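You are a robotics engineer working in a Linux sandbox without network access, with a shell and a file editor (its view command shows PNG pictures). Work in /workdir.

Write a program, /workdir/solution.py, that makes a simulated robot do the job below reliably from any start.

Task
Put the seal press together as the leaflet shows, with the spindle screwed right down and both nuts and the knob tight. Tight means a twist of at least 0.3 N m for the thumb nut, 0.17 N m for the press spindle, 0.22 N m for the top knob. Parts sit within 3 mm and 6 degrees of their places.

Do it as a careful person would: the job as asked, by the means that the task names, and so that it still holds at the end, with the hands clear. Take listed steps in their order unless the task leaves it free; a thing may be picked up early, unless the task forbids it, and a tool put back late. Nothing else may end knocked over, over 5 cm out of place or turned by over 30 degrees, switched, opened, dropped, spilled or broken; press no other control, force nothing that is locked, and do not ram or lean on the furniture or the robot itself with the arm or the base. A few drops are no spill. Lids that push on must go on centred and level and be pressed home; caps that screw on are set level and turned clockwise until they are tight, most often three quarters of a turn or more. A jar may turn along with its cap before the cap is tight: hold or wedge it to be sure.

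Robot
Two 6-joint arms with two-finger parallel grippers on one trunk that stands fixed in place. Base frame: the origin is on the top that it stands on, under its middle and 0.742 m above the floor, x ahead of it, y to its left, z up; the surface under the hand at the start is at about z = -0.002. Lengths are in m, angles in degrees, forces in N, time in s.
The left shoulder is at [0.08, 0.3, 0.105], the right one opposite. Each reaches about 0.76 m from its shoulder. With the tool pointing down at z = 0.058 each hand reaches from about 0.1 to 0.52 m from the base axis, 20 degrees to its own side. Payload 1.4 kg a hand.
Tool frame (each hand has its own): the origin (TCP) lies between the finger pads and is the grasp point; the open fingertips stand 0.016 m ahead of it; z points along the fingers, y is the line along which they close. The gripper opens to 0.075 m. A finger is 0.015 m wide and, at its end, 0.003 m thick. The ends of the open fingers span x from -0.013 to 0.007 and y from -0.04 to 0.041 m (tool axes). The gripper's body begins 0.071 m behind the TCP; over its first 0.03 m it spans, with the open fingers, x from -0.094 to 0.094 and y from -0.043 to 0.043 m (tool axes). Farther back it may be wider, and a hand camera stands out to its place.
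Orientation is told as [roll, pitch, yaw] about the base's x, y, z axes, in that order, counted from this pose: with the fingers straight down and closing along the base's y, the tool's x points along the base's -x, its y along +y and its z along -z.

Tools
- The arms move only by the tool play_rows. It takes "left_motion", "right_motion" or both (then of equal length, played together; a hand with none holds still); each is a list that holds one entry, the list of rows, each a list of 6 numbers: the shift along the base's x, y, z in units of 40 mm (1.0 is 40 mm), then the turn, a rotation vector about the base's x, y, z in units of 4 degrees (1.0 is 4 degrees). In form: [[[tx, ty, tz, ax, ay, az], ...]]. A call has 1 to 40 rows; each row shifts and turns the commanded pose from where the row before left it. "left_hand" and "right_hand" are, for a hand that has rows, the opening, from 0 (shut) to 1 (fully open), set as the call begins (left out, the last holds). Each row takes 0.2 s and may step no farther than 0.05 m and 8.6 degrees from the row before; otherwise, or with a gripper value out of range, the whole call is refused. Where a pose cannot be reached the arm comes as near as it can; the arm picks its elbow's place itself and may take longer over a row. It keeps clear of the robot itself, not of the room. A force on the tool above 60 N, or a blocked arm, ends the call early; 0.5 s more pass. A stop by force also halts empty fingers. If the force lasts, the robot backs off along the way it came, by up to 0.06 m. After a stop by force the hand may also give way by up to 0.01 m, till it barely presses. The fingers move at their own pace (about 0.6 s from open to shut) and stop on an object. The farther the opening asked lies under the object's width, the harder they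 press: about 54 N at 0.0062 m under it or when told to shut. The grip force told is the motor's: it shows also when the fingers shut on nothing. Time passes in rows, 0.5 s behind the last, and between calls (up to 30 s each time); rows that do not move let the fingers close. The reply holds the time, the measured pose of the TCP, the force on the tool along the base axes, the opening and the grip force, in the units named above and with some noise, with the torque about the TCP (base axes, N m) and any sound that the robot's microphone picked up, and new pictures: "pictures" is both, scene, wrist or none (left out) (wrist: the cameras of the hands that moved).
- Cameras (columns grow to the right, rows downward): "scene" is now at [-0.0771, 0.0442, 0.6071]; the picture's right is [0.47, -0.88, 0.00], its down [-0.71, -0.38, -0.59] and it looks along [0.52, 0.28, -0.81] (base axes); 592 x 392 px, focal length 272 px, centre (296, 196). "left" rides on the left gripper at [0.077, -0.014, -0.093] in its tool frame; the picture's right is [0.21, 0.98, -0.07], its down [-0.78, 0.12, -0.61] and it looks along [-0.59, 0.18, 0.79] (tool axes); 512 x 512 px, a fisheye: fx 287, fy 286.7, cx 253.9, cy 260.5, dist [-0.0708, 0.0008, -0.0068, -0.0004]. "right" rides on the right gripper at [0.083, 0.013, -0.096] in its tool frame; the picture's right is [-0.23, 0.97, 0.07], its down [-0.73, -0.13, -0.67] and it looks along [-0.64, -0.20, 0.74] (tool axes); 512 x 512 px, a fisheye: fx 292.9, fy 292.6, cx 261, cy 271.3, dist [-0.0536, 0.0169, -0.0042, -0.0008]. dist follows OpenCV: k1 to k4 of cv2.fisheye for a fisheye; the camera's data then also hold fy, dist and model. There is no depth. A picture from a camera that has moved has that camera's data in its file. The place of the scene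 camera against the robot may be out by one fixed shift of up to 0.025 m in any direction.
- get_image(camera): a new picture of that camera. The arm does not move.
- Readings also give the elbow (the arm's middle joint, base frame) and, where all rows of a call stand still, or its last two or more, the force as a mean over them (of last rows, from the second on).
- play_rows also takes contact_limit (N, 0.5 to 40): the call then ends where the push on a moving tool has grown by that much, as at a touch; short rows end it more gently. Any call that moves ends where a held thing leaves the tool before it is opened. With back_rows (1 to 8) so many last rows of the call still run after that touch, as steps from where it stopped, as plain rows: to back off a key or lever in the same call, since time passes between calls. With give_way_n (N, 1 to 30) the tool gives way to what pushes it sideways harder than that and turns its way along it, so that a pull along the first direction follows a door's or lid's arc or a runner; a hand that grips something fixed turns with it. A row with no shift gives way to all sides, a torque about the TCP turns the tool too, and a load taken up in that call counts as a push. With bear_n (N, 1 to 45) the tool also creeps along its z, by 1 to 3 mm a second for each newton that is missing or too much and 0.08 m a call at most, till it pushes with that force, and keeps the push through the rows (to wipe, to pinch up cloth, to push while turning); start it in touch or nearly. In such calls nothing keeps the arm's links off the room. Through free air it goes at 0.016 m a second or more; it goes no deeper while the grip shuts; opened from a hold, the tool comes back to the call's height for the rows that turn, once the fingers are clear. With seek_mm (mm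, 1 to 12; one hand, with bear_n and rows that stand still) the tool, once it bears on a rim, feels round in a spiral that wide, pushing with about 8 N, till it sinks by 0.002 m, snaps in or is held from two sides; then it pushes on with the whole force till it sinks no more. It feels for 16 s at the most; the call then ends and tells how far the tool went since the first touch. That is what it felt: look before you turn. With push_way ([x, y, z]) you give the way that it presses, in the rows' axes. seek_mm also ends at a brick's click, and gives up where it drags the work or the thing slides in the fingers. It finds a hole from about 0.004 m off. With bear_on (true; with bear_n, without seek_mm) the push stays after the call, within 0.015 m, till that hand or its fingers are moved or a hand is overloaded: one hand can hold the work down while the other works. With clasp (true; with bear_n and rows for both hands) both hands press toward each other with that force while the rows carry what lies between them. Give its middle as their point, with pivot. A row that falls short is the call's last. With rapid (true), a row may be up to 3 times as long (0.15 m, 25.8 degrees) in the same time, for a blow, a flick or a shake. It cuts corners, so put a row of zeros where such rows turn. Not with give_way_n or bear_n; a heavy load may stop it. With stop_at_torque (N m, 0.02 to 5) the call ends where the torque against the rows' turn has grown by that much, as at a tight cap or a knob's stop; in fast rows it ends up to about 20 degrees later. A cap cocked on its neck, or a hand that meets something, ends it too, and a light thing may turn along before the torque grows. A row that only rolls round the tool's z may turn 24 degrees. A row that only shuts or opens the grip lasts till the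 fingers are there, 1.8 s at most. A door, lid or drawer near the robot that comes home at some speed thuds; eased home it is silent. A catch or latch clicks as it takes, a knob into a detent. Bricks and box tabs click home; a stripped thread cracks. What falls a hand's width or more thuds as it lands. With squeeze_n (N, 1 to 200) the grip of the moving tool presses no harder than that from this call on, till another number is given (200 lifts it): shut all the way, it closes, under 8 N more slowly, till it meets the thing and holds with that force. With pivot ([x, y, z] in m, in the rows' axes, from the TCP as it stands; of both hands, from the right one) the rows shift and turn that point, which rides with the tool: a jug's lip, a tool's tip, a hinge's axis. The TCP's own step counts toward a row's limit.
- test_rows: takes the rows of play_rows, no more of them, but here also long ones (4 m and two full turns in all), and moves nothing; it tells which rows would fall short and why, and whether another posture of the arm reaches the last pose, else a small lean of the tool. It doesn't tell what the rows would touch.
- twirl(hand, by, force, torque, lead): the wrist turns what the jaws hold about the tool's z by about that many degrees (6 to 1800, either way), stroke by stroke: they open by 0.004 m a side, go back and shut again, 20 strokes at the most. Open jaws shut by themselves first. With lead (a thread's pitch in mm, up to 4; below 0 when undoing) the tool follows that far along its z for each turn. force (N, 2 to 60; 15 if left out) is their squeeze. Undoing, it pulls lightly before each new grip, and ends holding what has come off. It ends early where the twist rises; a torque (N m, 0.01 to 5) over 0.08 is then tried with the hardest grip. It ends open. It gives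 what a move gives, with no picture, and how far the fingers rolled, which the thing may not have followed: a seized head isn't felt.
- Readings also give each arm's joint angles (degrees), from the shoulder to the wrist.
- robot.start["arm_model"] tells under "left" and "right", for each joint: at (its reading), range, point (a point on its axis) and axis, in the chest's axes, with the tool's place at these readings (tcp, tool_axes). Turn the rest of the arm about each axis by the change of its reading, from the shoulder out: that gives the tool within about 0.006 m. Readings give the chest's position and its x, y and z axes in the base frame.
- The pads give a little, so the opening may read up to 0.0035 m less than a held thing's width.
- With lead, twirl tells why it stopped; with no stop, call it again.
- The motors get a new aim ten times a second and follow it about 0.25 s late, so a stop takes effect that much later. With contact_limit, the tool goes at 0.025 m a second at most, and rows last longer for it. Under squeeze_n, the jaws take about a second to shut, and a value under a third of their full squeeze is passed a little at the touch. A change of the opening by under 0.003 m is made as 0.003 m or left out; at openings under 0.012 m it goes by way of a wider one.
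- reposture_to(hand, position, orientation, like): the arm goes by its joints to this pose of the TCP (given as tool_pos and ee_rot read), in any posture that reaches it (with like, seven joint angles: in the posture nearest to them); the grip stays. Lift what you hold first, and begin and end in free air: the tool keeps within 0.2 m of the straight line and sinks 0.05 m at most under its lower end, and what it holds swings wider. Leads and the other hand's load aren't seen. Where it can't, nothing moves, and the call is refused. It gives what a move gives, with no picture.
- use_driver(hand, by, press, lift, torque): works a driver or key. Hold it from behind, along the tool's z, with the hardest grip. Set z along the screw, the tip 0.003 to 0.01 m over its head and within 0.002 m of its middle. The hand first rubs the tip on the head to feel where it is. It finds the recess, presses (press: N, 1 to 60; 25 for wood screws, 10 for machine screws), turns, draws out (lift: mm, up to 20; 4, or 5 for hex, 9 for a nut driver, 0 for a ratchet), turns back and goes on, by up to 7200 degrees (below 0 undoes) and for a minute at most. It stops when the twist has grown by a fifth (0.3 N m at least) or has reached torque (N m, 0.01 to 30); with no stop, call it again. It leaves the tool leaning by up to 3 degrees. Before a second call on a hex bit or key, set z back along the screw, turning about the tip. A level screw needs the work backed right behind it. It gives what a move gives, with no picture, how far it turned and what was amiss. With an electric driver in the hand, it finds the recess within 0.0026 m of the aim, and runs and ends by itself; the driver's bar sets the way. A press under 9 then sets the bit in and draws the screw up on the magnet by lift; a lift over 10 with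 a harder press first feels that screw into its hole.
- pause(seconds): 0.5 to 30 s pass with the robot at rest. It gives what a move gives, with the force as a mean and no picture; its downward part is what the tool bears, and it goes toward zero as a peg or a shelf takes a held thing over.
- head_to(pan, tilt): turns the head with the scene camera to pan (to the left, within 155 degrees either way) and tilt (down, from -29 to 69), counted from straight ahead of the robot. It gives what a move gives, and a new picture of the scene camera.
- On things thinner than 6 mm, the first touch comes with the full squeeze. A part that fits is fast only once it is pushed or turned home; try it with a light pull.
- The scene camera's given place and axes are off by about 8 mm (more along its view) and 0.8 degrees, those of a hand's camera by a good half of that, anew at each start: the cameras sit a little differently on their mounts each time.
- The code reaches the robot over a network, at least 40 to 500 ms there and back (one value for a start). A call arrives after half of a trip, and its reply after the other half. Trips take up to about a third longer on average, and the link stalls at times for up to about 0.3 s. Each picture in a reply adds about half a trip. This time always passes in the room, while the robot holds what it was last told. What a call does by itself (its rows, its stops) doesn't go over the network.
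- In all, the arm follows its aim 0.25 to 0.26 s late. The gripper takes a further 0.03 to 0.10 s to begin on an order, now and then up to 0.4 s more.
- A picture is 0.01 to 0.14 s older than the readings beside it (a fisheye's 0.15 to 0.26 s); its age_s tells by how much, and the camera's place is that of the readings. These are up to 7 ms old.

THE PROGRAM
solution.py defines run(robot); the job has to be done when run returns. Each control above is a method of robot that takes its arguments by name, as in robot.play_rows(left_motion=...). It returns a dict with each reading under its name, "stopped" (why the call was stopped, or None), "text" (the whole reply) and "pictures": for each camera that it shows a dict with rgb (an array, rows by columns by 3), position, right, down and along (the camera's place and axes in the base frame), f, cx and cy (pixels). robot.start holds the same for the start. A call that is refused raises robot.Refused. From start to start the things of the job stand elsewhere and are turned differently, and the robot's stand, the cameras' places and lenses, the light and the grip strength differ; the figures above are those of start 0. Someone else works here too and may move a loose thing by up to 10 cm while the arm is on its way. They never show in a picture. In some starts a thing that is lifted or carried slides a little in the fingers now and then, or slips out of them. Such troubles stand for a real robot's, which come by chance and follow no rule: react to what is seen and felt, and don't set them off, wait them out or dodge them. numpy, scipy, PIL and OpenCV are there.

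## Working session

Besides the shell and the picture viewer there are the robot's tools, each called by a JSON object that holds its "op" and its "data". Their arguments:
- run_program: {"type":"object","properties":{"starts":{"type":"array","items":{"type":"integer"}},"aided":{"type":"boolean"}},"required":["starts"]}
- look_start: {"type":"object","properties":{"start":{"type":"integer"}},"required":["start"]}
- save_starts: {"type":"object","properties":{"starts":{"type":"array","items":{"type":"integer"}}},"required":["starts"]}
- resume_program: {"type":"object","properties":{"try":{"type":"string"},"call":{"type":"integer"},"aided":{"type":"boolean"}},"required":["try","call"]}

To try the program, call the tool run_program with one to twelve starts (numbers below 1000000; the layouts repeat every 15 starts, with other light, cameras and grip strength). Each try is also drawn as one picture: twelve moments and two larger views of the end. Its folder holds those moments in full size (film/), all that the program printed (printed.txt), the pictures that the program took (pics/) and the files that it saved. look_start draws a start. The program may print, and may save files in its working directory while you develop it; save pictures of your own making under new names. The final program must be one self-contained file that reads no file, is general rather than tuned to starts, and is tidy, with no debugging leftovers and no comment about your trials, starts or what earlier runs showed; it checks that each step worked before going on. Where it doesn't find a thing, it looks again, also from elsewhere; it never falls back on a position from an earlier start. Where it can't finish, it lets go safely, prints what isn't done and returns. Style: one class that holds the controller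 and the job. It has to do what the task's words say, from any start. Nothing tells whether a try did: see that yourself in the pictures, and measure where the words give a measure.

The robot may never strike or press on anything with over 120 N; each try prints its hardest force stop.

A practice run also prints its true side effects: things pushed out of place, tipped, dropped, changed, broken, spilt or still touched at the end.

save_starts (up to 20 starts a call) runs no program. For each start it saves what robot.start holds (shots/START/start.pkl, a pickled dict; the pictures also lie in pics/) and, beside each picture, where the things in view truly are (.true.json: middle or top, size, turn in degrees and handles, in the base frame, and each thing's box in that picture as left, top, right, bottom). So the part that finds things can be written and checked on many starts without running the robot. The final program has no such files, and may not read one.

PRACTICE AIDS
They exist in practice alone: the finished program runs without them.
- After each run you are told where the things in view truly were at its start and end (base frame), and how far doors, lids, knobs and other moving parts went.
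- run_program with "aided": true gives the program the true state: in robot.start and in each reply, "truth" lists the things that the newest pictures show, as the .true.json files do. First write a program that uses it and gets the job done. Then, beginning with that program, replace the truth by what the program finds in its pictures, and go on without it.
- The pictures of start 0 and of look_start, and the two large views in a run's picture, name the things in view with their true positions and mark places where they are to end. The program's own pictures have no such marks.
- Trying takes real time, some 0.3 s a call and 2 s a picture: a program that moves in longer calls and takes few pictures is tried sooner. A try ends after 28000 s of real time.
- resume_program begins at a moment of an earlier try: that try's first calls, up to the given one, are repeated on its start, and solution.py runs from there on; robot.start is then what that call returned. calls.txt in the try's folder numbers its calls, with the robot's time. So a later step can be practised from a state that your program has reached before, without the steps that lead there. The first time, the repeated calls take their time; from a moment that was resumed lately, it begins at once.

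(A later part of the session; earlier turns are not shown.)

```bash
cd /workdir && cat src/20_shapes.py src/30_fit.py src/40_arm.py
```

```text
# ---------------------------------------------------------------- shapes (in mm, for a kit of size 1)

def solid(paint, corners, spacing=2.2):
    """A convex solid with its faces' planes and with points strung along its edges."""
    corners = np.asarray(corners, float) * MM
    hull = ConvexHull(corners, qhull_options="Qt C-1e-9")
    planes, face = np.unique(hull.equations.round(7), axis=0, return_inverse=True)
    face = face.ravel()
    marks = []
    for (index, triangle), side in product(enumerate(hull.simplices), range(3)):
        faces = face[index], face[hull.neighbors[index, side]]
        if faces[0] < faces[1]:
            start, end = corners[np.delete(triangle, side)]
            count = int(norm(end - start) / (spacing * MM)) + 1
            run = (end - start) / count
            marks += [[*(start + run * (step + 0.5)), *run, *faces] for step in range(count)]
    marks = np.array(marks)
    middle = corners.mean(0)
    return Record(paint=paint, corners=corners, middle=middle, radius=norm(corners - middle).max(), planes=planes,
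                  points=marks[:, :3], runs=marks[:, 3:6], faces=marks[:, 6:].astype(int))


def lathe(paint, profile, x=0, y=0, sides=24):
    angles = np.arange(sides) * 2 * np.pi / sides
    gain = 3 / (2 + np.cos(np.pi / sides))
    return solid(paint, [[x + gain * r * np.cos(a), y + gain * r * np.sin(a), z] for r, z in profile for a in angles])


def disc(paint, radius, z, x=0, y=0, sides=24):
    return lathe(paint, [(radius, z - 0.05), (radius, z + 0.05)], x, y, sides)


def box(paint, length, width, low, high, x=0, y=0, spacing=2.2):
    return solid(paint, list(product((x - length / 2, x + length / 2), (y - width / 2, y + width / 2), (low, high))),
                 spacing)


def moved(shape, frame, size=1.0):
    grown = frame @ np.diag([size, size, size, 1])
    result = []
    for part in shape:
        normals = part.planes[:, :3] @ frame[:3, :3].T
        result.append(Record(paint=part.paint, corners=carry(grown, part.corners), middle=carry(grown, part.middle),
                             planes=np.c_[normals, size * part.planes[:, 3] - normals @ frame[:3, 3]],
                             radius=size * part.radius, points=carry(grown, part.points),
                             runs=part.runs @ grown[:3, :3].T, faces=part.faces))
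    return result


def finger(side):
    cuts = [[(x, side * y, z) for x in (6.5, back) for y in (inner, outer)] for z, back, inner, outer in
            ((13.6, -5.5, -0.17, 2.87), (-12.3, -28.2, 0.54, 7.5), (-55.3, -68.6, 4, 25.4), (-66, -68.6, 4, 25.4))]
    return [solid("finger", cuts[0] + cuts[1]), solid("finger", cuts[1] + cuts[2] + cuts[3])]


POSTS = (-62, 62)
BALL = [(15 * np.sin(a), 12 - 14.9 * np.cos(a)) for a in (np.arange(8) + 0.5) * np.pi / 8]
FINGERS = {side: finger(side) for side in (-1, 1)}
SHAPES = {
    "base": [box("green", 219.8, 89.6, 0.7, 14.7), disc("steel", 27.9, 21.9, sides=36), disc("green", 20.7, 22, sides=36),
             *(disc("steel", 5.4, 19.2, x, y, 12) for x in (-98.1, 98.1) for y in (-32.1, 32.1)),
             *(lathe("steel", [(6.9, 22), (6.9, 83.7), (5.9, 84.7)], x, sides=16) for x in POSTS),
             *(lathe("steel", [(3.9, 84.7), (3.9, 108.1), (3.1, 108.9)], x, sides=16) for x in POSTS)],
    "die": [lathe("copper", [(19.5, 0), (20, 1), (20, 17.2), (19.2, 18)], sides=32)],
    "sleeve": [lathe("red", [(12.5, 0), (12.5, 34)]), disc("hole", 7.5, 34)],
    "plate": [box("polish", 156, 41.6, 14.2, 28.3), lathe("black", [(10.9, 28.3), (10.9, 34)]),
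              lathe("brass", [(19.8, 0), (19.8, 14.2)]), *(disc("hole", 7.8, 28.3, x) for x in POSTS)],
    "bridge": [box("green", 156, 35.7, 0, 18.1), lathe("brass", [(14.9, 18.1), (14.9, 22.3)]), disc("hole", 8.6, 22.3),
               *(disc("hole", 4.8, 18.1, x, sides=12) for x in POSTS)],
    "nut": [lathe("brass", [(13.5, 5.3), (14.2, 6), (14.2, 15.3), (13.5, 16)], sides=32), lathe("brass", [(8, 0), (8, 5.3)]),
            disc("hole", 4.2, 0, sides=12)],
    "spindle": [lathe("steel", [(15.1, 29.8), (15.8, 30.5), (15.8, 49.2), (15.1, 49.9)], sides=32),
                lathe("thread", [(7.3, 0), (7.3, 29.8)], sides=16), box("square", 11.3, 11.3, 49.9, 58.4),
                lathe("square", [(3.8, 58.4), (3.8, 66.2), (3.2, 66.8)], sides=16)],
    "fly arm": [box("black", 146, 15.8, 0, 9.8), box("black", 25.9, 25.9, 0, 9.9),
                *(lathe("brass", BALL, x, sides=18) for x in (-82, 82))],
    "knob": [lathe("black", [(11, 9), (14.4, 12), (14.4, 23), (13.4, 24.6), (6, 28)]), lathe("black", [(9.9, 0), (9.9, 9)])],
    "block": [box("wood", 60, 60, 0, 35.4)],
}
PALE = ("steel", "thread", "square", "polish", "wood")  # paints that may look much like the table
ROUND = ("die", "sleeve", "nut", "knob", "spindle")



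# ---------------------------------------------------------------- fitting outlines

def cast(shape, eye, ways):
    """How far each ray goes, and which solid it meets first (-1 for none)."""
    depth, which = np.full(len(ways), np.inf), np.full(len(ways), -1)
    for index, part in enumerate(shape):
        towards = part.middle - eye
        near = np.flatnonzero(towards @ towards - (ways @ towards) ** 2 < part.radius ** 2)
        if len(near):
            slope = ways[near] @ part.planes[:, :3].T + 1e-12
            reach = -(part.planes[:, :3] @ eye + part.planes[:, 3]) / slope
            enter = np.where(slope < 0, reach, 0).max(1)
            hit = (enter < np.where(slope > 0, reach, np.inf).min(1)) & (enter < depth[near])
            depth[near[hit]], which[near[hit]] = enter[hit], index
    return depth, which


def outline(shape, eye, around=()):
    """Visible points where the paint changes, with the outline's run, its outward way and the contrast to expect."""
    rims = []
    for index, part in enumerate(shape):
        front = (part.planes[:, :3] @ eye + part.planes[:, 3] > 0)[part.faces]
        rim = front[:, 0] != front[:, 1]
        rims.append((part.points[rim], part.runs[rim], np.full(rim.sum(), index)))
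    points, runs, owner = map(np.concatenate, zip(*rims))
    outward = unit(np.cross(runs, points - eye))
    outward *= np.sign(((points - np.array([part.middle for part in shape])[owner]) * outward).sum(1))[:, None]
    sights = np.vstack([points + 0.4 * MM * outward, points - 0.2 * MM * outward]) - eye
    depth, which = (values.reshape(2, -1) for values in cast([*shape, *around], eye, unit(sights)))
    paints = np.array([part.paint for part in [*shape, *around]] + [""])
    seen = (depth[0] > norm(points - eye) - 1.2 * MM) & (paints[which[0]] != paints[owner]) & (which[1] == owner)
    return points[seen], runs[seen], outward[seen], np.where(np.isin(paints[owner[seen]], PALE), 5, 9)


def unshaded(colours, ground):
    """Stresses what a shadow on that ground can't explain."""
    ground = unit(ground)
    return 2.2 * colours - 1.4 * ground * (colours * ground).sum(-1, keepdims=True)


def find_edges(picture, marks, frame, reach, free):
    """For each point of an outline, the likeliest edge in the picture within reach (pixels)."""
    points, runs, outward, contrast = marks
    if len(points) < 6:
        return None
    pixels, ahead, beside = project(picture, carry(frame, [points, points + runs / 10, points + 0.1 * MM * outward]))
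    along = unit(ahead - pixels)
    across = along[:, ::-1] * [1, -1]
    gain = ((beside - pixels) * across).sum(1) / (0.1 * MM)
    length = np.minimum(10 * norm(ahead - pixels), 4)
    keep = (sample(free, pixels[None])[0] > 0) & (length > 0.15)
    if keep.sum() < 6:
        return None
    shown = length[keep].sum() / length.sum()
    points, outward, contrast, pixels, along, across, gain, length = (
        values[keep] for values in (points, outward, contrast, pixels, along, across, gain, length))
    steps = np.arange(-np.ceil(reach) - 1.5, np.ceil(reach) + 1.6, 0.5)
    line = pixels[:, None] + steps[:, None] * across[:, None]
    profile = sum(sample(picture["light"], line + side * along[:, None]) for side in (-1, 0, 1)) / 3
    behind = np.where(gain[:, None] > 0, profile[:, -4:].mean(1), profile[:, :4].mean(1))[:, None]
    slope = norm(unshaded(profile[:, 2:] - profile[:, :-2], behind))
    tone = unshaded(160 * np.sqrt(profile + 0.01), np.sqrt(behind + 0.01))
    peak = (slope[:, 1:-1] >= slope[:, :-2]) & (slope[:, 1:-1] > slope[:, 2:]) & (sample(free, line)[:, 2:-2] > 0)
    strength = norm(tone[:, 3:-1] - tone[:, 1:-3]) * peak
    steps = steps[2:-2]
    rows, best = np.arange(len(pixels)), (strength ** 0.7 * np.exp(-(steps / reach) ** 2)).argmax(1)
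    before, top, after = (slope[rows, best + step] for step in range(3))
    offset = steps[best] + np.clip(0.25 * (before - after) / np.minimum(before - 2 * top + after, -1e-9), -0.25, 0.25)
    return Record(pixels=pixels, across=across, length=length, shown=shown, offset=offset,
                  weight=length * np.clip(strength[rows, best] / contrast - 0.35, 0, 1),
                  slopes=np.c_[outward, np.cross(points, outward)] * gain[:, None])


def fit_outline(picture, marks, start, prior, doubt, reaches, free):
    """Moves an outline onto the picture's edges. Poses are in the camera's axes; doubt is the prior's covariance.
    The score is the share of the outline that shows; it has to show in every direction."""
    belief = np.linalg.inv(doubt)
    frame, edges = start, None
    for reach in reaches:
        edges = find_edges(picture, marks, frame, reach, free)
        if edges is None:
            return None
        pull = belief @ gap(prior, frame)
        edges.miss = edges.offset
        for width in np.linspace(reach / 2, max(reach / 6, 0.45), 5):
            weight = edges.weight / 3 / (1 + (edges.miss / width) ** 2 / 2) ** 2 / max(width, 1.0) ** 2
            edges.knowledge = edges.slopes.T @ (edges.slopes * weight[:, None])
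            step = np.linalg.solve(edges.knowledge + belief, edges.slopes.T @ (weight * edges.offset) - pull)
            edges.miss = edges.offset - edges.slopes @ step
        frame = nudge(frame, step)
    edges.frame = frame
    edges.support = edges.weight * np.exp(-edges.miss ** 2 / 2)
    facing = (edges.across @ turn(Z, np.arange(12) * 15 * DEG)[:, :2, 0].T) ** 4
    weakest = ((edges.support @ facing + 2) / (edges.length @ facing + 2)).min()
    edges.score = min(edges.support.sum() / edges.length.sum(), 1.5 * weakest)
    return edges


def square_vote(picture, frame):
    """A complex number whose angle is four times the turn of the spindle's square against that frame."""
    tone, square, vote = np.sqrt(picture["light"]), SHAPES["spindle"][2], 0
    for spin in np.arange(30) * 3 * DEG:
        turned = frame @ turn(Z, spin)
        eye = inverse(turned)[:3, 3]
        seen = cast(SHAPES["spindle"], eye, unit(square.points - eye))[0] > norm(square.points - eye) - 0.5 * MM
        pixels, ahead = project(picture, carry(turned, [square.points[seen], (square.points + square.runs)[seen]]))
        along = unit(ahead - pixels)[:, None]
        line = pixels[:, None] + np.arange(-2, 3)[:, None] * along[..., ::-1] * [1, -1]
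        before, after = sample(tone, line - along), sample(tone, line + along)
        sharpness = norm(np.diff(before + after, axis=1)).max(1) - norm(after - before).max(1)
        vote += max(sharpness.mean(), 0) ** 2 * np.exp(4j * spin)
    return vote


def blot(mask, picture, shape, frame, rim=3, value=0):
    """Paints a shape, given in the camera's axes, into a mask."""
    for part in shape:
        points = carry(frame, np.vstack([part.corners, part.points[::3]]))
        points = points[points[:, 2] > 0.005]
        if len(points) > 2:
            hull = cv2.convexHull(project(picture, points).round().astype(np.int32))
            cv2.fillConvexPoly(mask, hull, value)
            if rim:
                cv2.polylines(mask, [hull], True, value, 2 * rim)
    return mask


# ---------------------------------------------------------------- the arms

BONES = (((0, 0, 0), Z), ((0.02, 0, 0), Y), ((0, 0, 0.264), Y), ((-0.06, 0, 0.245), Y), ((0, 0, 0.074), -X), ((0, 0, 0), Z))
HAND = shift(0.044, 0, 0.1663)
LIMITS = np.array([[-145, -85, 30, -86, -85, -115], [145, 115, 160, 86, 85, 115]]) * DEG
HOME = np.array([0, 24.8, 73, 82.2, 0, 0]) * DEG
PARKING = np.array([30, -35, 115, 84, 0, 0]) * DEG
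MASSES = ((1, 1.2, (0, 0, 0.13)), (2, 0.85, (-0.03, 0, 0.12)), (3, 0.8, (0, 0, 0.066)), (5, 0.5, (0, 0, 0.076)))
DEAD_BAND = np.array([0.17, 0.29, 0.16, 0.52, 0.47, 0.58]) * DEG  # how far a joint trails its aim
PLAY = np.array([0.11, 0.05, 0.02, 0.04, 0.04, 0.04]) * DEG  # the share of that which the readings don't show
FULL_OPENING = 0.075
FORK = 0.013  # the opening for pushing a part
STEEPEST = 47 * DEG  # how far the hand may lean where it grips on the table
PALM = [box("finger", 100, 92, -100, -65, -44)]
LIMBS = {1: [box("robot", 76, 90, -35, 300, spacing=20)], 2: [box("robot", 76, 80, -35, 280, -60, spacing=20)],
         3: [box("robot", 130, 76, -30, 110, -25, spacing=20)],
         6: [box("robot", 200, 130, -160, -45, 3, spacing=20), box("robot", 66, 110, -45, 16, -26, spacing=20)]}
NECK = [lathe("robot", [(58, -20), (58, 25)], sides=12), lathe("robot", [(36, 0), (36, 110)], sides=12),
        *moved([lathe("robot", [(26, 0), (26, 450)], sides=12)], shift(z=0.08) @ turn(Y, -19 * DEG))]
TABLE = [box("table", 3000, 3000, -200, 0, spacing=500)]


def beads(start, end, count, radius):
    return np.c_[np.linspace(start, end, count), np.full(count, radius)] * MM


ARM_BEADS = {1: beads((0, 0, 130), (0, 0, 264), 3, 42), 2: beads((-60, 0, 0), (-60, 0, 245), 6, 38),
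             3: beads((-55, 0, 70), (0, 0, 70), 2, 42), 5: beads((0, 0, 25), (0, 0, 60), 2, 36)}
HAND_BEADS = np.vstack([*(beads((-82, y, -79), (-8, y, -79), 4, 14) for y in (-32, -11, 11, 32)),
                        beads((15, 0, -100), (60, 0, -100), 3, 12)])
FINGER_BEADS = np.vstack([beads((5, 1.5, 13), (5, 2, -12), 6, 1.5), beads((-4, 1.5, 13), (-26, 2, -12), 7, 1.5),
                          beads((4, 3, 2), (4, 5, -12), 3, 2.5), beads((-12, 3, 2), (-25, 5, -12), 3, 2.5),
                          *(beads((x, y, -20), (far, out, -56), 5, 4) for x, far in ((2, 2), (-14, -31), (-30, -64))
                            for y, out in ((5, 8), (7, 21)))])


def skeleton(joints):
    """The frames of the six links and of the tool, from the arm's foot."""
    frames = [np.eye(4)]
    for (bone, axis), angle in zip(BONES, np.moveaxis(joints, -1, 0)):
        frames.append(frames[-1] @ shift(*bone) @ turn(axis, angle))
    return frames[1:] + [frames[-1] @ HAND]


def fold(radius, height):
    """Shoulder and elbow angles that put the end of the forearm there."""
    upper, fore = 0.264, np.hypot(0.06, 0.245)
    bend = np.arccos(np.clip((radius ** 2 + height ** 2 - upper ** 2 - fore ** 2) / (2 * upper * fore), -1, 1))
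    shoulder = np.arctan2(radius, height) - np.arctan2(fore * np.sin(bend), upper + fore * np.cos(bend))
    return shoulder, bend + np.arctan2(0.06, 0.245)


def solve_joints(tool):
    wrist = (tool @ inverse(HAND))[..., :3, 3]
    swing = heading(wrist)
    axes = turn(Z, -swing) @ tool
    pitch = np.arctan2(axes[..., 0, 2], axes[..., 2, 2]) % (2 * np.pi)
    lean, roll = np.arcsin(np.clip(axes[..., 1, 2], -1, 1)), np.arctan2(axes[..., 1, 0], axes[..., 1, 1])
    shoulder, elbow = fold(norm(wrist[..., :2]) - 0.02 - 0.074 * np.sin(pitch), wrist[..., 2] - 0.074 * np.cos(pitch))
    return np.stack([swing, shoulder, elbow, pitch - shoulder - elbow, lean, roll], -1)


def joint_room(joints):
    return np.minimum(joints - LIMITS[0], LIMITS[1] - joints).min(-1)


def weight_torques(joints):
    frames, torques = skeleton(joints), np.zeros(np.shape(joints))
    for link, mass, centre in MASSES:
        centre = (frames[link] @ shift(*centre))[..., :3, 3]
        for joint in range(1, min(link, 4) + 1):
            lever, axis = centre - frames[joint][..., :3, 3], frames[joint][..., :3, :3] @ BONES[joint][1]
            torques[..., joint] += 9.81 * mass * (lever[..., 0] * axis[..., 1] - lever[..., 1] * axis[..., 0])
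    return torques


def hoist(joints, height, radius):
    """The posture with the end of the forearm at least that high and at most that far out."""
    radius_now, _, height_now = skeleton(joints * [0, 1, 1, 1, 1, 1])[3][:3, 3]
    shoulder, elbow = fold(min(radius_now, radius) - 0.02, max(height_now, height))
    return np.array([joints[0], shoulder, elbow, min(joints[1:4].sum() - shoulder - elbow, 80 * DEG), *joints[4:]])


def spread_rows(corners, stride=1.0):
    """Postures, one for each row, along straight lines of the joints; they begin and end gently."""
    fine = np.vstack([np.linspace(start, end, 12) for start, end in zip(corners, corners[1:])])
    tools = skeleton(fine)[-1]
    steps = gap(tools[:-1], tools[1:])
    effort = np.r_[0, np.cumsum(np.maximum(norm(steps[:, :3]) / 0.046, norm(steps[:, 3:]) / (7.5 * DEG)))]
    count = int(effort[-1] / stride + min(2.4, 1 + 2 * effort[-1]))
    speed = np.minimum(np.minimum(np.arange(count), np.arange(count)[::-1]) * 0.4 + 0.45, 1)
    marks = np.cumsum(speed) / speed.sum() * effort[-1]
    return np.stack([np.interp(marks, effort, column) for column in fine.T], -1)


def room_between(points, radii, solids, enough=0.04):
    """For each set of beads, its distance from the nearest solid."""
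    room = np.full(points.shape[:-1], enough)
    radii = np.broadcast_to(radii, room.shape)
    low, high = points.min((0, 1)) - enough - radii.max(), points.max((0, 1)) + enough + radii.max()
    for part in solids:
        if (part.corners.max(0) > low).all() and (part.corners.min(0) < high).all():
            near = ((points - part.middle) ** 2) @ np.ones(3) < (part.radius + radii + enough) ** 2
            outside = (points[near] @ part.planes[:, :3].T + part.planes[:, 3]).max(1)
            room[near] = np.minimum(room[near], outside - radii[near])
    return room.min(1)
```

```bash
cd /workdir && cat src/10_geometry.py; cat tools/dev.py; cat tools/opt.py tools/ed.py tools/rp.py build.sh tools/lg.sh
```

```text
"""Puts the seal press together: counter die, sleeves, die plate, bridge, nuts, spindle, fly arm, knob.

Every thing is a few convex solids whose outline is fitted to the pictures. All fits feed one
least-squares estimate of the arms' errors, the cameras' mounts, the size of the kit and the places of
the things. The arms are soft, so touch is read from how far the hand stays behind its aim.
"""
from contextlib import suppress
from itertools import product
from types import SimpleNamespace as Record

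import cv2
import numpy as np
from scipy.spatial import ConvexHull
from scipy.spatial.transform import Rotation

MM = 1e-3
DEG = np.pi / 180
HANDS = ("left", "right")
X, Y, Z = np.eye(3)


# ---------------------------------------------------------------- poses and cameras

def pose(rotation=np.eye(3), position=(0, 0, 0)):
    """Homogeneous transforms; like the other helpers here it also takes stacks."""
    rotation, position = np.asarray(rotation, float), np.asarray(position, float)
    result = np.zeros(np.broadcast_shapes(rotation.shape[:-2], position.shape[:-1]) + (4, 4))
    result[..., :3, :3], result[..., :3, 3], result[..., 3, 3] = rotation, position, 1
    return result


def shift(x=0, y=0, z=0):
    return pose(position=np.stack(np.broadcast_arrays(x, y, z), -1))


def turn(axis, angle=1.0):
    vectors = np.asarray(angle, float)[..., None] * axis
    return pose(Rotation.from_rotvec(vectors.reshape(-1, 3)).as_matrix().reshape(vectors.shape + (3,)))


def inverse(frame):
    back = np.swapaxes(frame[..., :3, :3], -1, -2)
    return pose(back, -(back @ frame[..., :3, 3:])[..., 0])


def carry(frame, points):
    """Points given in a frame, in the axes in which that frame is given."""
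    origin = frame[:3, 3] if frame.ndim == 2 else frame[..., None, :3, 3]
    return np.asarray(points, float) @ np.swapaxes(frame[..., :3, :3], -1, -2) + origin


def nudge(frame, step):
    return frame @ pose(position=step[..., :3]) @ turn(step[..., 3:])


def gap(first, second):
    """The step, in the first frame's axes, that nudges it onto the second."""
    change = inverse(first) @ second
    return np.concatenate([change[..., :3, 3], Rotation.from_matrix(change[..., :3, :3]).as_rotvec()], -1)


def norm(vectors):
    return np.sqrt((np.asarray(vectors) ** 2).sum(-1))


def unit(vectors):
    return vectors / (norm(vectors)[..., None] + 1e-15)


def heading(vector):
    return np.arctan2(vector[..., 1], vector[..., 0])


def wrap(angle, period=2 * np.pi):
    return (angle + period / 2) % period - period / 2


def rescaled(frame, factor):
    return pose(frame[..., :3, :3], frame[..., :3, 3] * factor)


DOWN = turn(Y, np.pi)


def lens_gain(picture, angle):
    return np.polyval([*picture["dist"][::-1], 1], np.minimum(angle ** 2, 1.7))


def project(picture, points):
    """Pixels of points that are given in the camera's axes."""
    if picture.get("model") == "fisheye":
        radius = norm(points[..., :2]) + 1e-12
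        angle = np.arctan2(radius, points[..., 2])
        gain = angle * lens_gain(picture, angle) / radius
    else:
        gain = 1 / np.maximum(points[..., 2], 0.02)
    focus = np.array([picture["f"], picture.get("fy", picture["f"])])
    return points[..., :2] * gain[..., None] * focus + [picture["cx"] - 0.5, picture["cy"] - 0.5]


def sight_lines(picture, pixels):
    """The ways, in the camera's axes, in which pixels look."""
    focus = np.array([picture["f"], picture.get("fy", picture["f"])])
    flat = (np.asarray(pixels, float) - [picture["cx"] - 0.5, picture["cy"] - 0.5]) / focus
    angle = np.arctan(norm(flat))
    if picture.get("model") == "fisheye":
        for _ in range(8):
            angle = norm(flat) / lens_gain(picture, angle)
    return np.concatenate([unit(flat) * np.sin(angle)[..., None], np.cos(angle)[..., None]], -1)


def told_camera(picture):
    axes = np.array([picture["right"], picture["down"], picture["along"]]).T
    return pose(Rotation.from_matrix(axes).as_matrix(), picture["position"])


def told_tool(reply, hand):
    spin = Rotation.from_euler("xyz", reply[hand + "_ee_rot"], degrees=True)
    return pose(spin.as_matrix(), reply[hand + "_tool_pos"]) @ DOWN


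def sample(image, pixels):
    pixels = np.asarray(pixels, np.float32)
    return cv2.remap(image, pixels[..., 0], pixels[..., 1], cv2.INTER_LINEAR, borderMode=cv2.BORDER_REPLICATE)




# ================================================================ development only
import glob, json, os, pickle, sys, time, traceback
cv2.setNumThreads(1)
np.set_printoptions(suppress=True, linewidth=200, precision=2)
NAMES = {"counter die": "die", "spring sleeve": "sleeve", "die plate": "plate", "press bridge": "bridge", "thumb nut": "nut",
         "press spindle": "spindle", "fly arm": "fly arm", "top knob": "knob", "spindle block": "block"}
U6 = np.array([MM] * 3 + [DEG] * 3)


def shelve(index, reply):
    os.makedirs("my", exist_ok=True)
    for camera, p in reply["pictures"].items():
        if "rgb" in p:
            p["file"] = os.path.abspath(f"my/{index}_{camera}.png")
            cv2.imwrite(p["file"], p.pop("rgb")[..., ::-1])


class Dev(SealPress):
    out, log, depth = None, [], 0

    def say(self, *a):
        text = " ".join(map(str, a))
        text = text if "\n" in text else " ".join(text.replace("[ ", "[").replace(" ]", "]").replace(", ", " ").split()).replace("[ ", "[")
        print(f"[{len(Dev.log)} {self.reply.get('time', 0):.0f}s]" + " " * Dev.depth, text, file=Dev.out or sys.stdout, flush=True)

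    def call(self, name, **k):
        if Dev.out and Dev.log:
            shelve(len(Dev.log), Dev.log[-1][2])
        super().call(name, **k)
        r = self.reply
        Dev.log.append((name, k, r))
        if r["stopped"]:
            self.say("STOPPED", name, r["stopped"])
        extra = [l for l in r["text"].split("\n") if l.split(":")[0] not in self.robot.start["text"] and "joints allow" not in l and "mean force" not in l and l != r["stopped"] and "stops so far" not in l]
        if extra:
            self.say("TEXT", extra)
        if os.path.exists("/workdir/STOP"):
            raise KeyboardInterrupt

    def truth_of(self, thing):
        T = [t for t in self.reply.get("truth") or [] if NAMES.get(t["name"]) == thing.kind]
        if not T:
            return ""
        top = max(p.corners[:, 2].max() for p in SHAPES[thing.kind]) * self.size
        c = carry(self.place(thing), [0, 0, top / 2])
        t = min(T, key=lambda t: norm(t["centre"] - c))
        return f"err {((c - t['centre']) / MM).round(1)} true {t['centre']} yaw {t['yaw']} tilt {t['tilt']}"

    def match(self, picture, shape, view, free, around=()):
        self.last_prior = view(self.mean)
        self.last_fit = super().match(picture, shape, view, free, around)
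        return self.last_fit

    def sight_fingers(self, picture):
        super().sight_fingers(picture)
        self.say("fingers", self.last_fit and round(self.last_fit.score, 2), round(self.surprise), self.mean[picture["arm"].mount] / U6)

    def sight(self, thing, picture, *a, **k):
        self.surprise, self.last_fit = -1, None
        ok = super().sight(thing, picture, *a, **k)
        f = self.last_fit
        if f is not None:
            held = any(a.held is thing for a in self.arms)
            self.note(thing, picture, f, ok)
            self.say("see", thing.kind, "held" * held, "OK" if ok else "no", f"sc {f.score:.2f} sh {f.shown:.2f} len {f.length.sum():.0f} d {norm(f.frame[:3, 3]):.2f} chi {self.surprise:.0f}",
                     (gap(self.last_prior, f.frame) / U6).round(1), self.truth_of(thing))
        return ok

    def note(self, thing, picture, f, ok):
        self.reply.setdefault("fits", []).append(dict(
            kind=thing.kind, ok=ok, frame=f.frame, prior=self.last_prior, score=f.score, pixels=f.pixels.astype(np.float32), support=(f.support / f.length).astype(np.float32),
            held=any(a.held is thing for a in self.arms), size=self.size, fitted=thing.fitted, camera=picture["arm"].hand if picture["arm"] else "scene", eye=self.camera(picture),
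            free=cv2.imencode(".png", picture["free"])[1],
            around=[(o.kind, rescaled(inverse(self.place(thing)) @ self.place(o), 1 / self.size)) for o in self.things if o is not thing and o.found]))

    def status(self, thing, label=""):
        arm = self.worker
        T = inverse(self.place(self.base)) @ self.place(thing)
        self.say(label, f"w {arm.width / MM:.1f} F {self.reply[arm.hand + '_force']} M {self.reply[arm.hand + '_ft_torque']}",
                 f"part {(T[:3, 3] / self.mm).round(1)} lag {((arm.aim - arm.joints) / DEG).round(1)} roll {arm.joints[5] / DEG:.0f}", self.truth_of(thing).split("true")[-1])

    def report(self):
        m = self.mean
        B = self.place(self.base)
        self.say("k", round(self.size, 4), "table", m[self.table_slot] / MM, "base", B[:3, 3] / MM, round(heading(B[:, 0]) / DEG, 2))
        for a in self.arms:
            if a.lessons:
                self.say(a.hand, "off", m[a.offset] / DEG, "shift", m[a.shift] / MM, "give", m[a.give][1:5] / DEG, "play", m[a.play] / DEG, "mount", m[a.mount] / U6)

    def mark(self, label, prefix="mark"):
        if not Dev.out:
            return
        state = {k: v for k, v in self.__dict__.items() if k not in ("robot", "reply", "last_fit")}
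        key = (self.reply["time"], self.reply["left_tool_pos"], self.reply["right_tool_pos"])
        pickle.dump((key, state), open(f"{prefix}_{len(Dev.log):04d}_{label}.pkl", "wb"))
        prefix == "mark" and self.say("=== MARK", label, f"cpu {time.process_time():.0f} wall {time.time() - Dev.t0:.0f}")

    def resume(self):
        r = self.robot.start
        best = []
        for p in glob.glob("/workdir/runs/*_start%s/mark_*.pkl" % os.getcwd().split("start")[-1]):
            key, state = pickle.load(open(p, "rb"))
            best.append((abs(key[0] - r["time"]) * 1e-4 + norm(np.r_[key[1], key[2]] - np.r_[r["left_tool_pos"], r["right_tool_pos"]]), p))
        e, p = min(best)
        self.say("resumed", p, e)
        self.__dict__.update(pickle.load(open(p, "rb"))[1])
        return p

    def step(self, kind, x):
        self.mark(kind.replace(" ", ""))
        self.report()
        if len(self.done) >= OPT.get("steps", 99):
            raise KeyboardInterrupt
        return super().step(kind, x)

    def judge(self, kind, picture, *a):
        merit, place, fit = super().judge(kind, picture, *a)
        if fit is not None and hasattr(fit, "colours") and fit.score > 0.45:
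            self.say("see cand", kind, f"face {np.arccos(place[2, 2].clip(-1, 1)) / DEG:.0f} m {merit:.2f} sc {fit.score:.2f} col {fit.colours.min():.2f} sh {fit.shown:.2f} len {fit.length.sum():.0f}", (place[:3, 3] / MM).round())
        return merit, place, fit

    def welcome(self, thing, place, picture, fit):
        super().welcome(thing, place, picture, fit)
        self.note(thing, picture, fit, thing.found)
        self.say("FOUND", thing.kind, thing.found, f"face {np.arccos(place[2, 2].clip(-1, 1)) / DEG:.0f} sc {fit.score:.2f} col {fit.colours.min():.2f} len {fit.length.sum():.0f} chi {self.surprise:.0f}", (self.middle(thing) / MM).round(), self.truth_of(thing))

    def discover(self, picture, things):
        self.mark("look", "look")
        super().discover(picture, things)
        if not all(t.found for t in things):
            self.say("not found", [t.kind for t in things if not t.found])

    def recover(self):
        self.say("!!! TROUBLE", sys.exc_info()[1], "@", ">".join(f.name for f in traceback.extract_tb(sys.exc_info()[2]) if f.name != "outer"))
        super().recover()
        self.mark("recovered")


def traced(name):
    inner = getattr(Dev, name)

    def outer(self, *a, **k):
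        def short(v):
            if isinstance(v, Record):
                return getattr(v, "hand", None) or getattr(v, "kind", "rec")
            if isinstance(v, np.ndarray):
                return str((v[:3, 3] / MM).round(1)) if v.shape == (4, 4) else str((v / DEG).round()) if v.shape == (6,) else str(v.round(3)) if v.size < 6 else f"arr{v.shape}"
            if isinstance(v, (list, tuple)):
                return "(" + ",".join(map(short, v[:4])) + ")"
            return "pic" if isinstance(v, dict) else f"{v:.4f}" if isinstance(v, float) else "fn" if callable(v) else str(v)
        self.say(">", name, *map(short, a), *(f"{n}={short(v)}" for n, v in k.items()))
        Dev.depth += 1
        try:
            result = inner(self, *a, **k)
        finally:
            Dev.depth -= 1
        arm = next((v for v in a if isinstance(v, Record) and hasattr(v, "hand")), self.worker)
        info = ""
        if arm:
            info = f"w {arm.width / MM:.1f} F {self.reply[arm.hand + '_force']} M {self.reply[arm.hand + '_ft_torque']} tcp {(self.tool(arm)[:3, 3] / MM).round(1)}"
            if arm.held:
                T = inverse(self.place(self.base)) @ self.place(arm.held)
                info += f" part {(T[:3, 3] / self.mm).round(1)} tilt {(T[:2, 2] / DEG).round(1)} yaw {heading(T[:, 0]) / DEG:.1f}"
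        thing = arm and (arm.held or next((v for v in a if isinstance(v, Record) and hasattr(v, "kind")), None))
        self.say("<", name, short(result), info, self.truth_of(thing).split("true")[-1] if thing else "")
        return result
    setattr(Dev, name, outer)


OPT = {}
exec(open("/workdir/tools/opt.py").read())
for _name in OPT.get("trace", "").split():
    if hasattr(Dev, _name):
        traced(_name)


def run(robot):
    Dev.out, Dev.t0 = open("dev.txt", "w"), time.time()
    job = Dev.__new__(Dev)
    job.robot, job.reply = robot, robot.start
    try:
        if robot.start["time"] > 1:
            job.resume()
        else:
            job.__init__(robot)
        if "experiment" in OPT:
            OPT["experiment"](job)
        else:
            job.work()
    except BaseException:
        job.say(traceback.format_exc())
        print(traceback.format_exc()[-300:])
    job.mark("end")
    for index, (name, k, r) in enumerate([("start", {}, robot.start)] + Dev.log):
        shelve(index, r)
    pickle.dump([("start", {}, robot.start)] + Dev.log, open("log.pkl", "wb"))
OPT.update(trace="locate fetch take seize put_down shove staging choose_grasp fit hover pass_gate push_home start_thread is_fast screw_down tighten height_on_seat let_go")
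def sub(f,*pairs):
    p=f'/workdir/src/{f}' if '/' not in f else f'/workdir/{f}';s=open(p).read()
    for a,b in zip(pairs[::2],pairs[1::2]):
        assert s.count(a)==1,(f,s.count(a),a[:70]);s=s.replace(a,b)
    open(p,'w').write(s)
def meth(f,name,new):
    import re
    p=f'/workdir/src/{f}';s=open(p).read()
    m=re.search(r'^( *)def %s\(.*?(?=\n\n(?:\1(?:def |@|# ---)|\n))'%name,s+'\n\n\n',re.S|re.M);assert m,name
    open(p,'w').write(s[:m.start()]+new.strip('\n')+(s[m.end():] or '\n'))
# replay helper: state before a discover + picture
from sol import *
import sol
from show import load,rgb
from mont import montage
_L={}
def at(run,n,cls=Dev):
    if run not in _L:_L.clear();_L[run]=load(run)
    L=_L[run]
    j=cls.__new__(cls);j.__dict__.update(pickle.load(open(glob.glob(f'/workdir/runs/{run}/look_{n:04d}_*.pkl')[0],'rb'))[1])
    j.reply=dict(L[n][2]);j.reply['fits']=[]
    c=list(j.reply['pictures'])[0];rgb(j.reply['pictures'][c])
    p=j.develop(j.reply['pictures'][c],None if c=='scene' else j.arms[HANDS.index(c)])
    return j,p
def looks(run):return sorted(int(f.split('_')[-2]) for f in glob.glob(f'/workdir/runs/{run}/look_*.pkl'))
#!/bin/bash
# build.sh [final]
cd /workdir
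cat src/*.py > tmp/final.py
cat tmp/final.py tools/dev.py > tools/sol.py
if [ "$1" = final ]; then cp tmp/final.py solution.py; else cp tools/sol.py solution.py; fi
cd tools && python3 -c "import sol"
#!/bin/bash
# lg.sh run from to [grep -v pattern] [width]
awk -v a=$2 -v b=$3 '{n=substr($1,2)+0} n>=a && n<=b' /workdir/runs/$1/dev.txt | grep -v " > \|stops so far" | grep -Ev "${4:-see }" | sed 's/ tcp \[[^]]*\]//; s/ None//; s/; the commanded.*//' | cut -c1-${5:-170}
```

```bash
cd /workdir && ls runs | tail -15; ls runs/018_start30 | head -40; du -sh runs; df -h /workdir | tail -1; for s in 30 31 32 33 35 36 37 38 39 40 41 42; do echo "== $s"; cat runs/018_start$s/printed.txt | cut -c1-150 | head -12; done
```

```text
017_start25
017_start26
017_start27
018_start30
018_start31
018_start32
018_start33
018_start35
018_start36
018_start37
018_start38
018_start39
018_start40
018_start41
018_start42
calls.txt
dev.txt
film
film.png
log.pkl
look_0003_look.pkl
look_0015_look.pkl
look_0057_look.pkl
look_0127_look.pkl
look_0187_look.pkl
look_0235_look.pkl
look_0268_look.pkl
look_0348_look.pkl
look_0432_look.pkl
look_0551_look.pkl
look_0606_look.pkl
mark_0013_die.pkl
mark_0055_sleeve.pkl
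mark_0125_sleeve.pkl
mark_0185_plate.pkl
mark_0233_bridge.pkl
mark_0266_nut.pkl
mark_0346_nut.pkl
mark_0430_spindle.pkl
mark_0549_flyarm.pkl
mark_0604_knob.pkl
mark_0692_end.pkl
my
pics
printed.txt
solution.py
2.6G	runs
/dev/vda        252G  4.3G   77G   6% /
== 30
The seal press is put together.
== 31
Trouble: the fingers met something at the nut.
Trouble: the spindle is not in the fingers.
Trouble: the fly arm does not go home.
The seal press is put together.
== 32
Trouble: the sleeve is not where it was.
Trouble: the right arm did not arrive (stopped in row 6 (right hand): the held thing left the tool; the commanded pose is now the measured one).
Trouble: the right arm did not arrive (stopped in row 5 (right hand): the held thing left the tool; the commanded pose is now the measured one).
Trouble: the right arm did not arrive (stopped in row 5 (right hand): the held thing left the tool; the commanded pose is now the measured one).
The seal press is put together.
== 33
Trouble: the spindle is not in the fingers.
Trouble: the spindle does not sit home.
The seal press is put together.
== 35
Trouble: the nut is out of reach.
Trouble: the nut is out of reach.
Trouble: the nut is out of reach.
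Trouble: the nut is out of reach.
Trouble: the nut is out of reach.
Trouble: the nut is out of reach.
Trouble: the nut is out of reach.
Trouble: the nut is out of reach.
Stopped: the nut could not be fitted. Not fitted: nut, nut, spindle, fly arm, knob
== 36
Trouble: the bridge does not go home.
The seal press is put together.
== 37
Trouble: the sleeve is out of reach.
Trouble: the sleeve is out of reach.
Trouble: the sleeve is out of reach.
Trouble: the sleeve is out of reach.
Trouble: the sleeve is out of reach.
Trouble: the sleeve is out of reach.
Trouble: the sleeve is out of reach.
Trouble: the sleeve is out of reach.
Stopped: the sleeve could not be fitted. Not fitted: sleeve, plate, bridge, nut, nut, spindle, fly arm, knob
== 38
Trouble: the sleeve is not where it was.
Trouble: the bridge does not go home.
The seal press is put together.
== 39
Trouble: the spindle is not in the fingers.
Trouble: the spindle does not catch its thread.
The seal press is put together.
== 40
Trouble: the sleeve does not go home.
The seal press is put together.
== 41
Trouble: the spindle is out of reach.
Trouble: the spindle is out of reach.
Trouble: the spindle is out of reach.
Trouble: the spindle is out of reach.
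Trouble: the spindle is out of reach.
Trouble: the spindle is out of reach.
Trouble: the spindle is out of reach.
Trouble: the spindle is out of reach.
Stopped: the spindle could not be fitted. Not fitted: spindle, fly arm, knob
== 42
Trouble: the right arm did not arrive (stopped in row 5 (right hand): the held thing left the tool; the commanded pose is now the measured one).
Trouble: the nut does not catch its thread.
Trouble: the nut does not catch its thread.
Trouble: the nut is not in the fingers.
Trouble: the nut does not catch its thread.
Trouble: the nut does not catch its thread.
Trouble: the nut does not catch its thread.
Trouble: the nut does not catch its thread.
Stopped: the nut could not be fitted. Not fitted: nut, spindle, fly arm, knob
```

View /workdir/runs/018_start30/film.png

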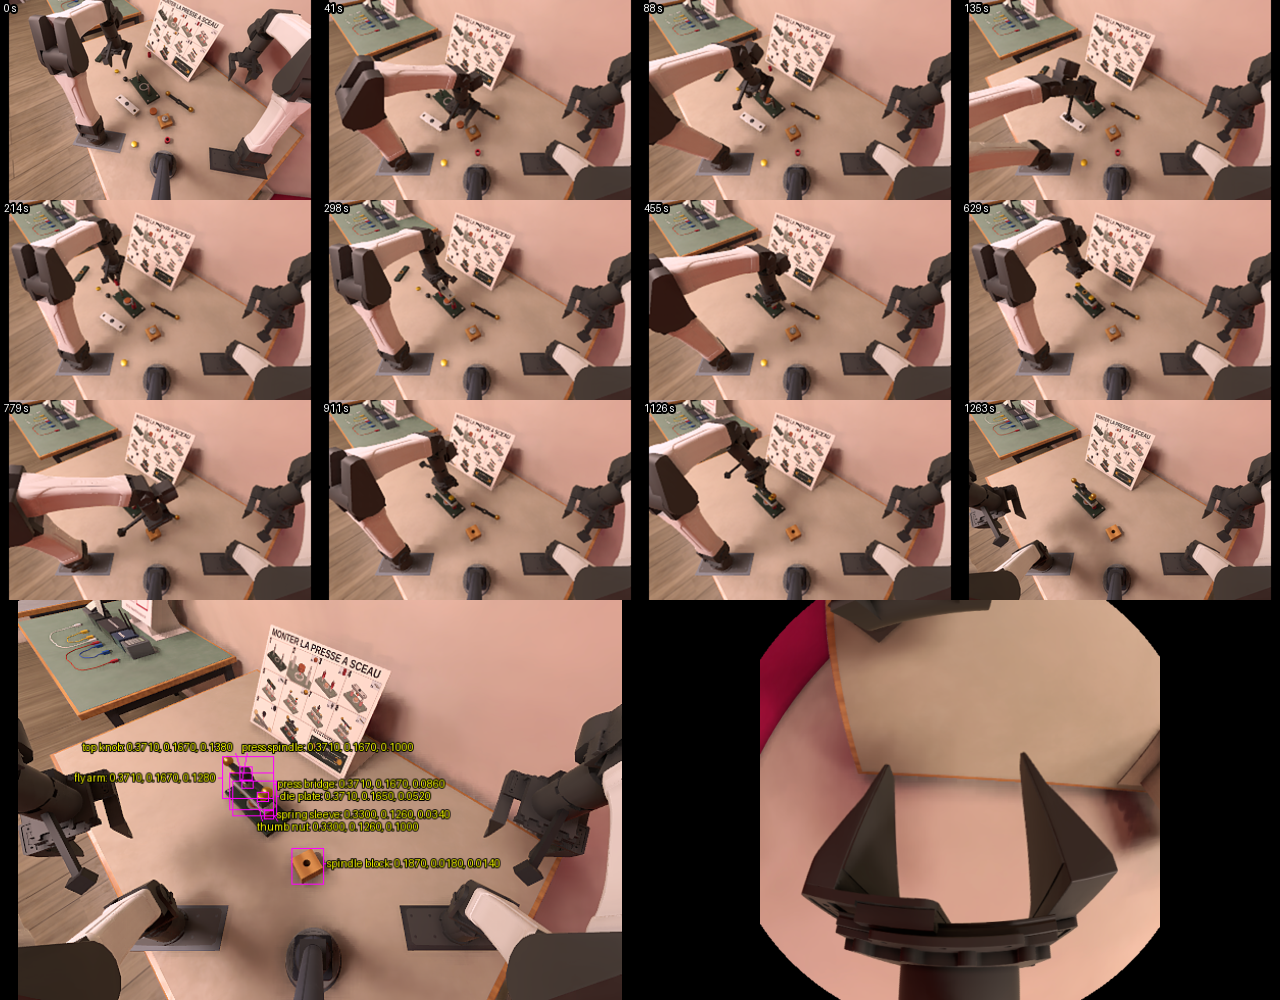

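```bash
cd /workdir && tools/lg.sh 018_start30 430 560 "see |choose_grasp" 200 | head -60
```

```text
[430 760s] < height_on_seat -0.0008 w 74.9 F [4.8 -1.2 2.8] M [-0.05 0.07 -0.03] [0.412 0.206 0.1] yaw 133.0 tilt 0
[430 760s] === MARK spindle cpu 45 wall 795
[430 760s] k 0.9235 table [-0.41] base [369.44 168.03 -1.11] 44.5
[430 760s] left off [0.15 -0.18 -0.12 -3.55 0.35 1.14] shift [-15.97 0.15 2.96] give [0.03 0.04 0.26 1.23] play [0. -0.02 -0. 0.02 0.03 -0.02] mount [1.63 -3.94 9.25 0.08 -0.19 0.23]
[430 760s] < height_on_seat w 74.9 F [4.8 -1.2 2.8] M [-0.05 0.07 -0.03] [0.186 0.02 0.034] yaw -139.0 tilt 0
[432 763s]   FOUND spindle True face 0 sc 0.80 col 0.54 len 256 chi 4 [185. 22. 42.] err [-0.7 1.6 1.4] true [0.186 0.02 0.034] yaw -139.0 tilt 0
[432 763s]  < locate w 74.9 F [1.1 -4.2 2.1] M [0.01 0.01 0.03] [0.186 0.02 0.034] yaw -139.0 tilt 0
[440 776s]   < seize w 27.7 F [0.7 -1.0 3.5] M [0.03 0.0 -0.01] part [-254.5 27.6 6.5] tilt [0.6 0.4] yaw -8.5 [0.186 0.02 0.034] yaw -139.0 tilt 0
[442 779s]  < take w 27.7 F [0.1 0.2 -4.3] M [-0.03 -0.08 0.09] part [-253.9 27.4 49.8] tilt [0.7 0.6] yaw -8.8 [0.186 0.021 0.073] yaw -139.0 tilt 0
[442 779s] < fetch w 27.7 F [0.1 0.2 -4.3] M [-0.03 -0.08 0.09] part [-253.9 27.4 49.8] tilt [0.7 0.6] yaw -8.8 [0.186 0.021 0.073] yaw -139.0 tilt 0
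[450 793s]   < hover w 27.7 F [-0.8 -0.6 -3.5] M [-0.04 0.1 -0.04] part [0.3 -0.1 110.4] tilt [0.1 0.1] yaw 89.9 [0.371 0.166 0.13] yaw -41.0 tilt 1
[467 812s]   < is_fast False w 27.7 F [-2.5 0.2 -12.5] M [-0.25 -0.58 0.08] part [1.8 1.8 90.] tilt [0.6 -0.6] yaw -60.3 [0.371 0.167 0.11] yaw 168.0 tilt 0
[469 819s]    STOPPED play_rows stopped in row 20 (left hand): the force on the tool passed its limit at 60 N (the readings are from after the stop)
[474 833s]   < hover w 28.1 F [2.9 -1.0 -1.7] M [-0.06 0.07 0.04] part [-0.8 1. 109.] tilt [0.2 -0.1] yaw 90.2 [0.37 0.166 0.128] yaw -36.0 tilt 1
[491 853s]   < is_fast True w 27.7 F [6.0 -3.1 2.3] M [0.43 0.6 -0.01] part [2.9 1.5 90.] tilt [0.3 -1.] yaw -70.3 [0.371 0.167 0.11] yaw 164.0 tilt 0
[491 853s]  < start_thread w 27.7 F [6.0 -3.1 2.3] M [0.43 0.6 -0.01] part [2.9 1.5 90.] tilt [0.3 -1.] yaw -70.3 [0.371 0.167 0.11] yaw 164.0 tilt 0
[493 856s]  < let_go w 39.5 F [-4.3 1.1 -3.2] M [0.05 0.08 0.03]
[493 856s] < fit w 39.5 F [-4.3 1.1 -3.2] M [0.05 0.08 0.03] [0.371 0.167 0.11] yaw 162.0 tilt 0
[495 862s] < height_on_seat 0.0120 w 74.9 F [-3.1 0.8 -1.5] M [-0.02 0.06 -0.04] [0.371 0.167 0.11] yaw 162.0 tilt 0
[532 973s]  STOPPED play_rows stopped in row 16 (left hand): the torque grew by the amount asked
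[538 980s]  < tighten (0.2618,True) w 41.0 F [0.6 0.9 -0.1] M [0.04 0.0 0.05] [0.371 0.167 0.1] yaw -40.0 tilt 0
[539 982s] < screw_down w 41.0 F [-2.6 2.2 -2.8] M [-0.03 -0.05 -0.01] [0.371 0.167 0.1] yaw -40.0 tilt 0
[541 984s] < height_on_seat 0.0011 w 74.9 F [3.4 -1.1 1.9] M [0.05 0.03 0.05] [0.371 0.167 0.1] yaw -40.0 tilt 0
[549 998s] === MARK flyarm cpu 50 wall 1039
[549 998s] k 0.923 table [-0.38] base [369.44 168. -1.08] 44.48
[549 998s] left off [0.15 -0.23 -0.07 -3.54 0.33 1.17] shift [-15.97 0.17 2.61] give [0.03 0.03 0.31 1.05] play [-0. -0.01 0. 0.02 0.04 -0.01] mount [1.56 -3.83 9.34 0.12 -0.15 0.24]
[549 998s] < height_on_seat w 74.9 F [-4.8 1.2 -3.6] M [0.04 -0.06 -0.02] [0.314 -0.038 0.01] yaw -122.0 tilt 0
[551 1002s]   FOUND fly arm True face 0 sc 0.97 col 0.68 len 682 chi 0 [315. -35. 10.] err [0.6 2.5 4.] true [0.314 -0.038 0.01] yaw -122.0 tilt 0
[551 1002s]  < locate w 74.9 F [-3.8 3.1 -0.4] M [-0.01 0.06 -0.01] [0.314 -0.038 0.01] yaw -122.0 tilt 0
[559 1018s]   < seize w 23.6 F [-3.0 4.2 1.2] M [0.0 -0.12 -0.01] part [-199.1 -116.9 2.6] tilt [0.3 -0.] yaw 13.4 [0.314 -0.039 0.01] yaw -122.0 tilt 0
```

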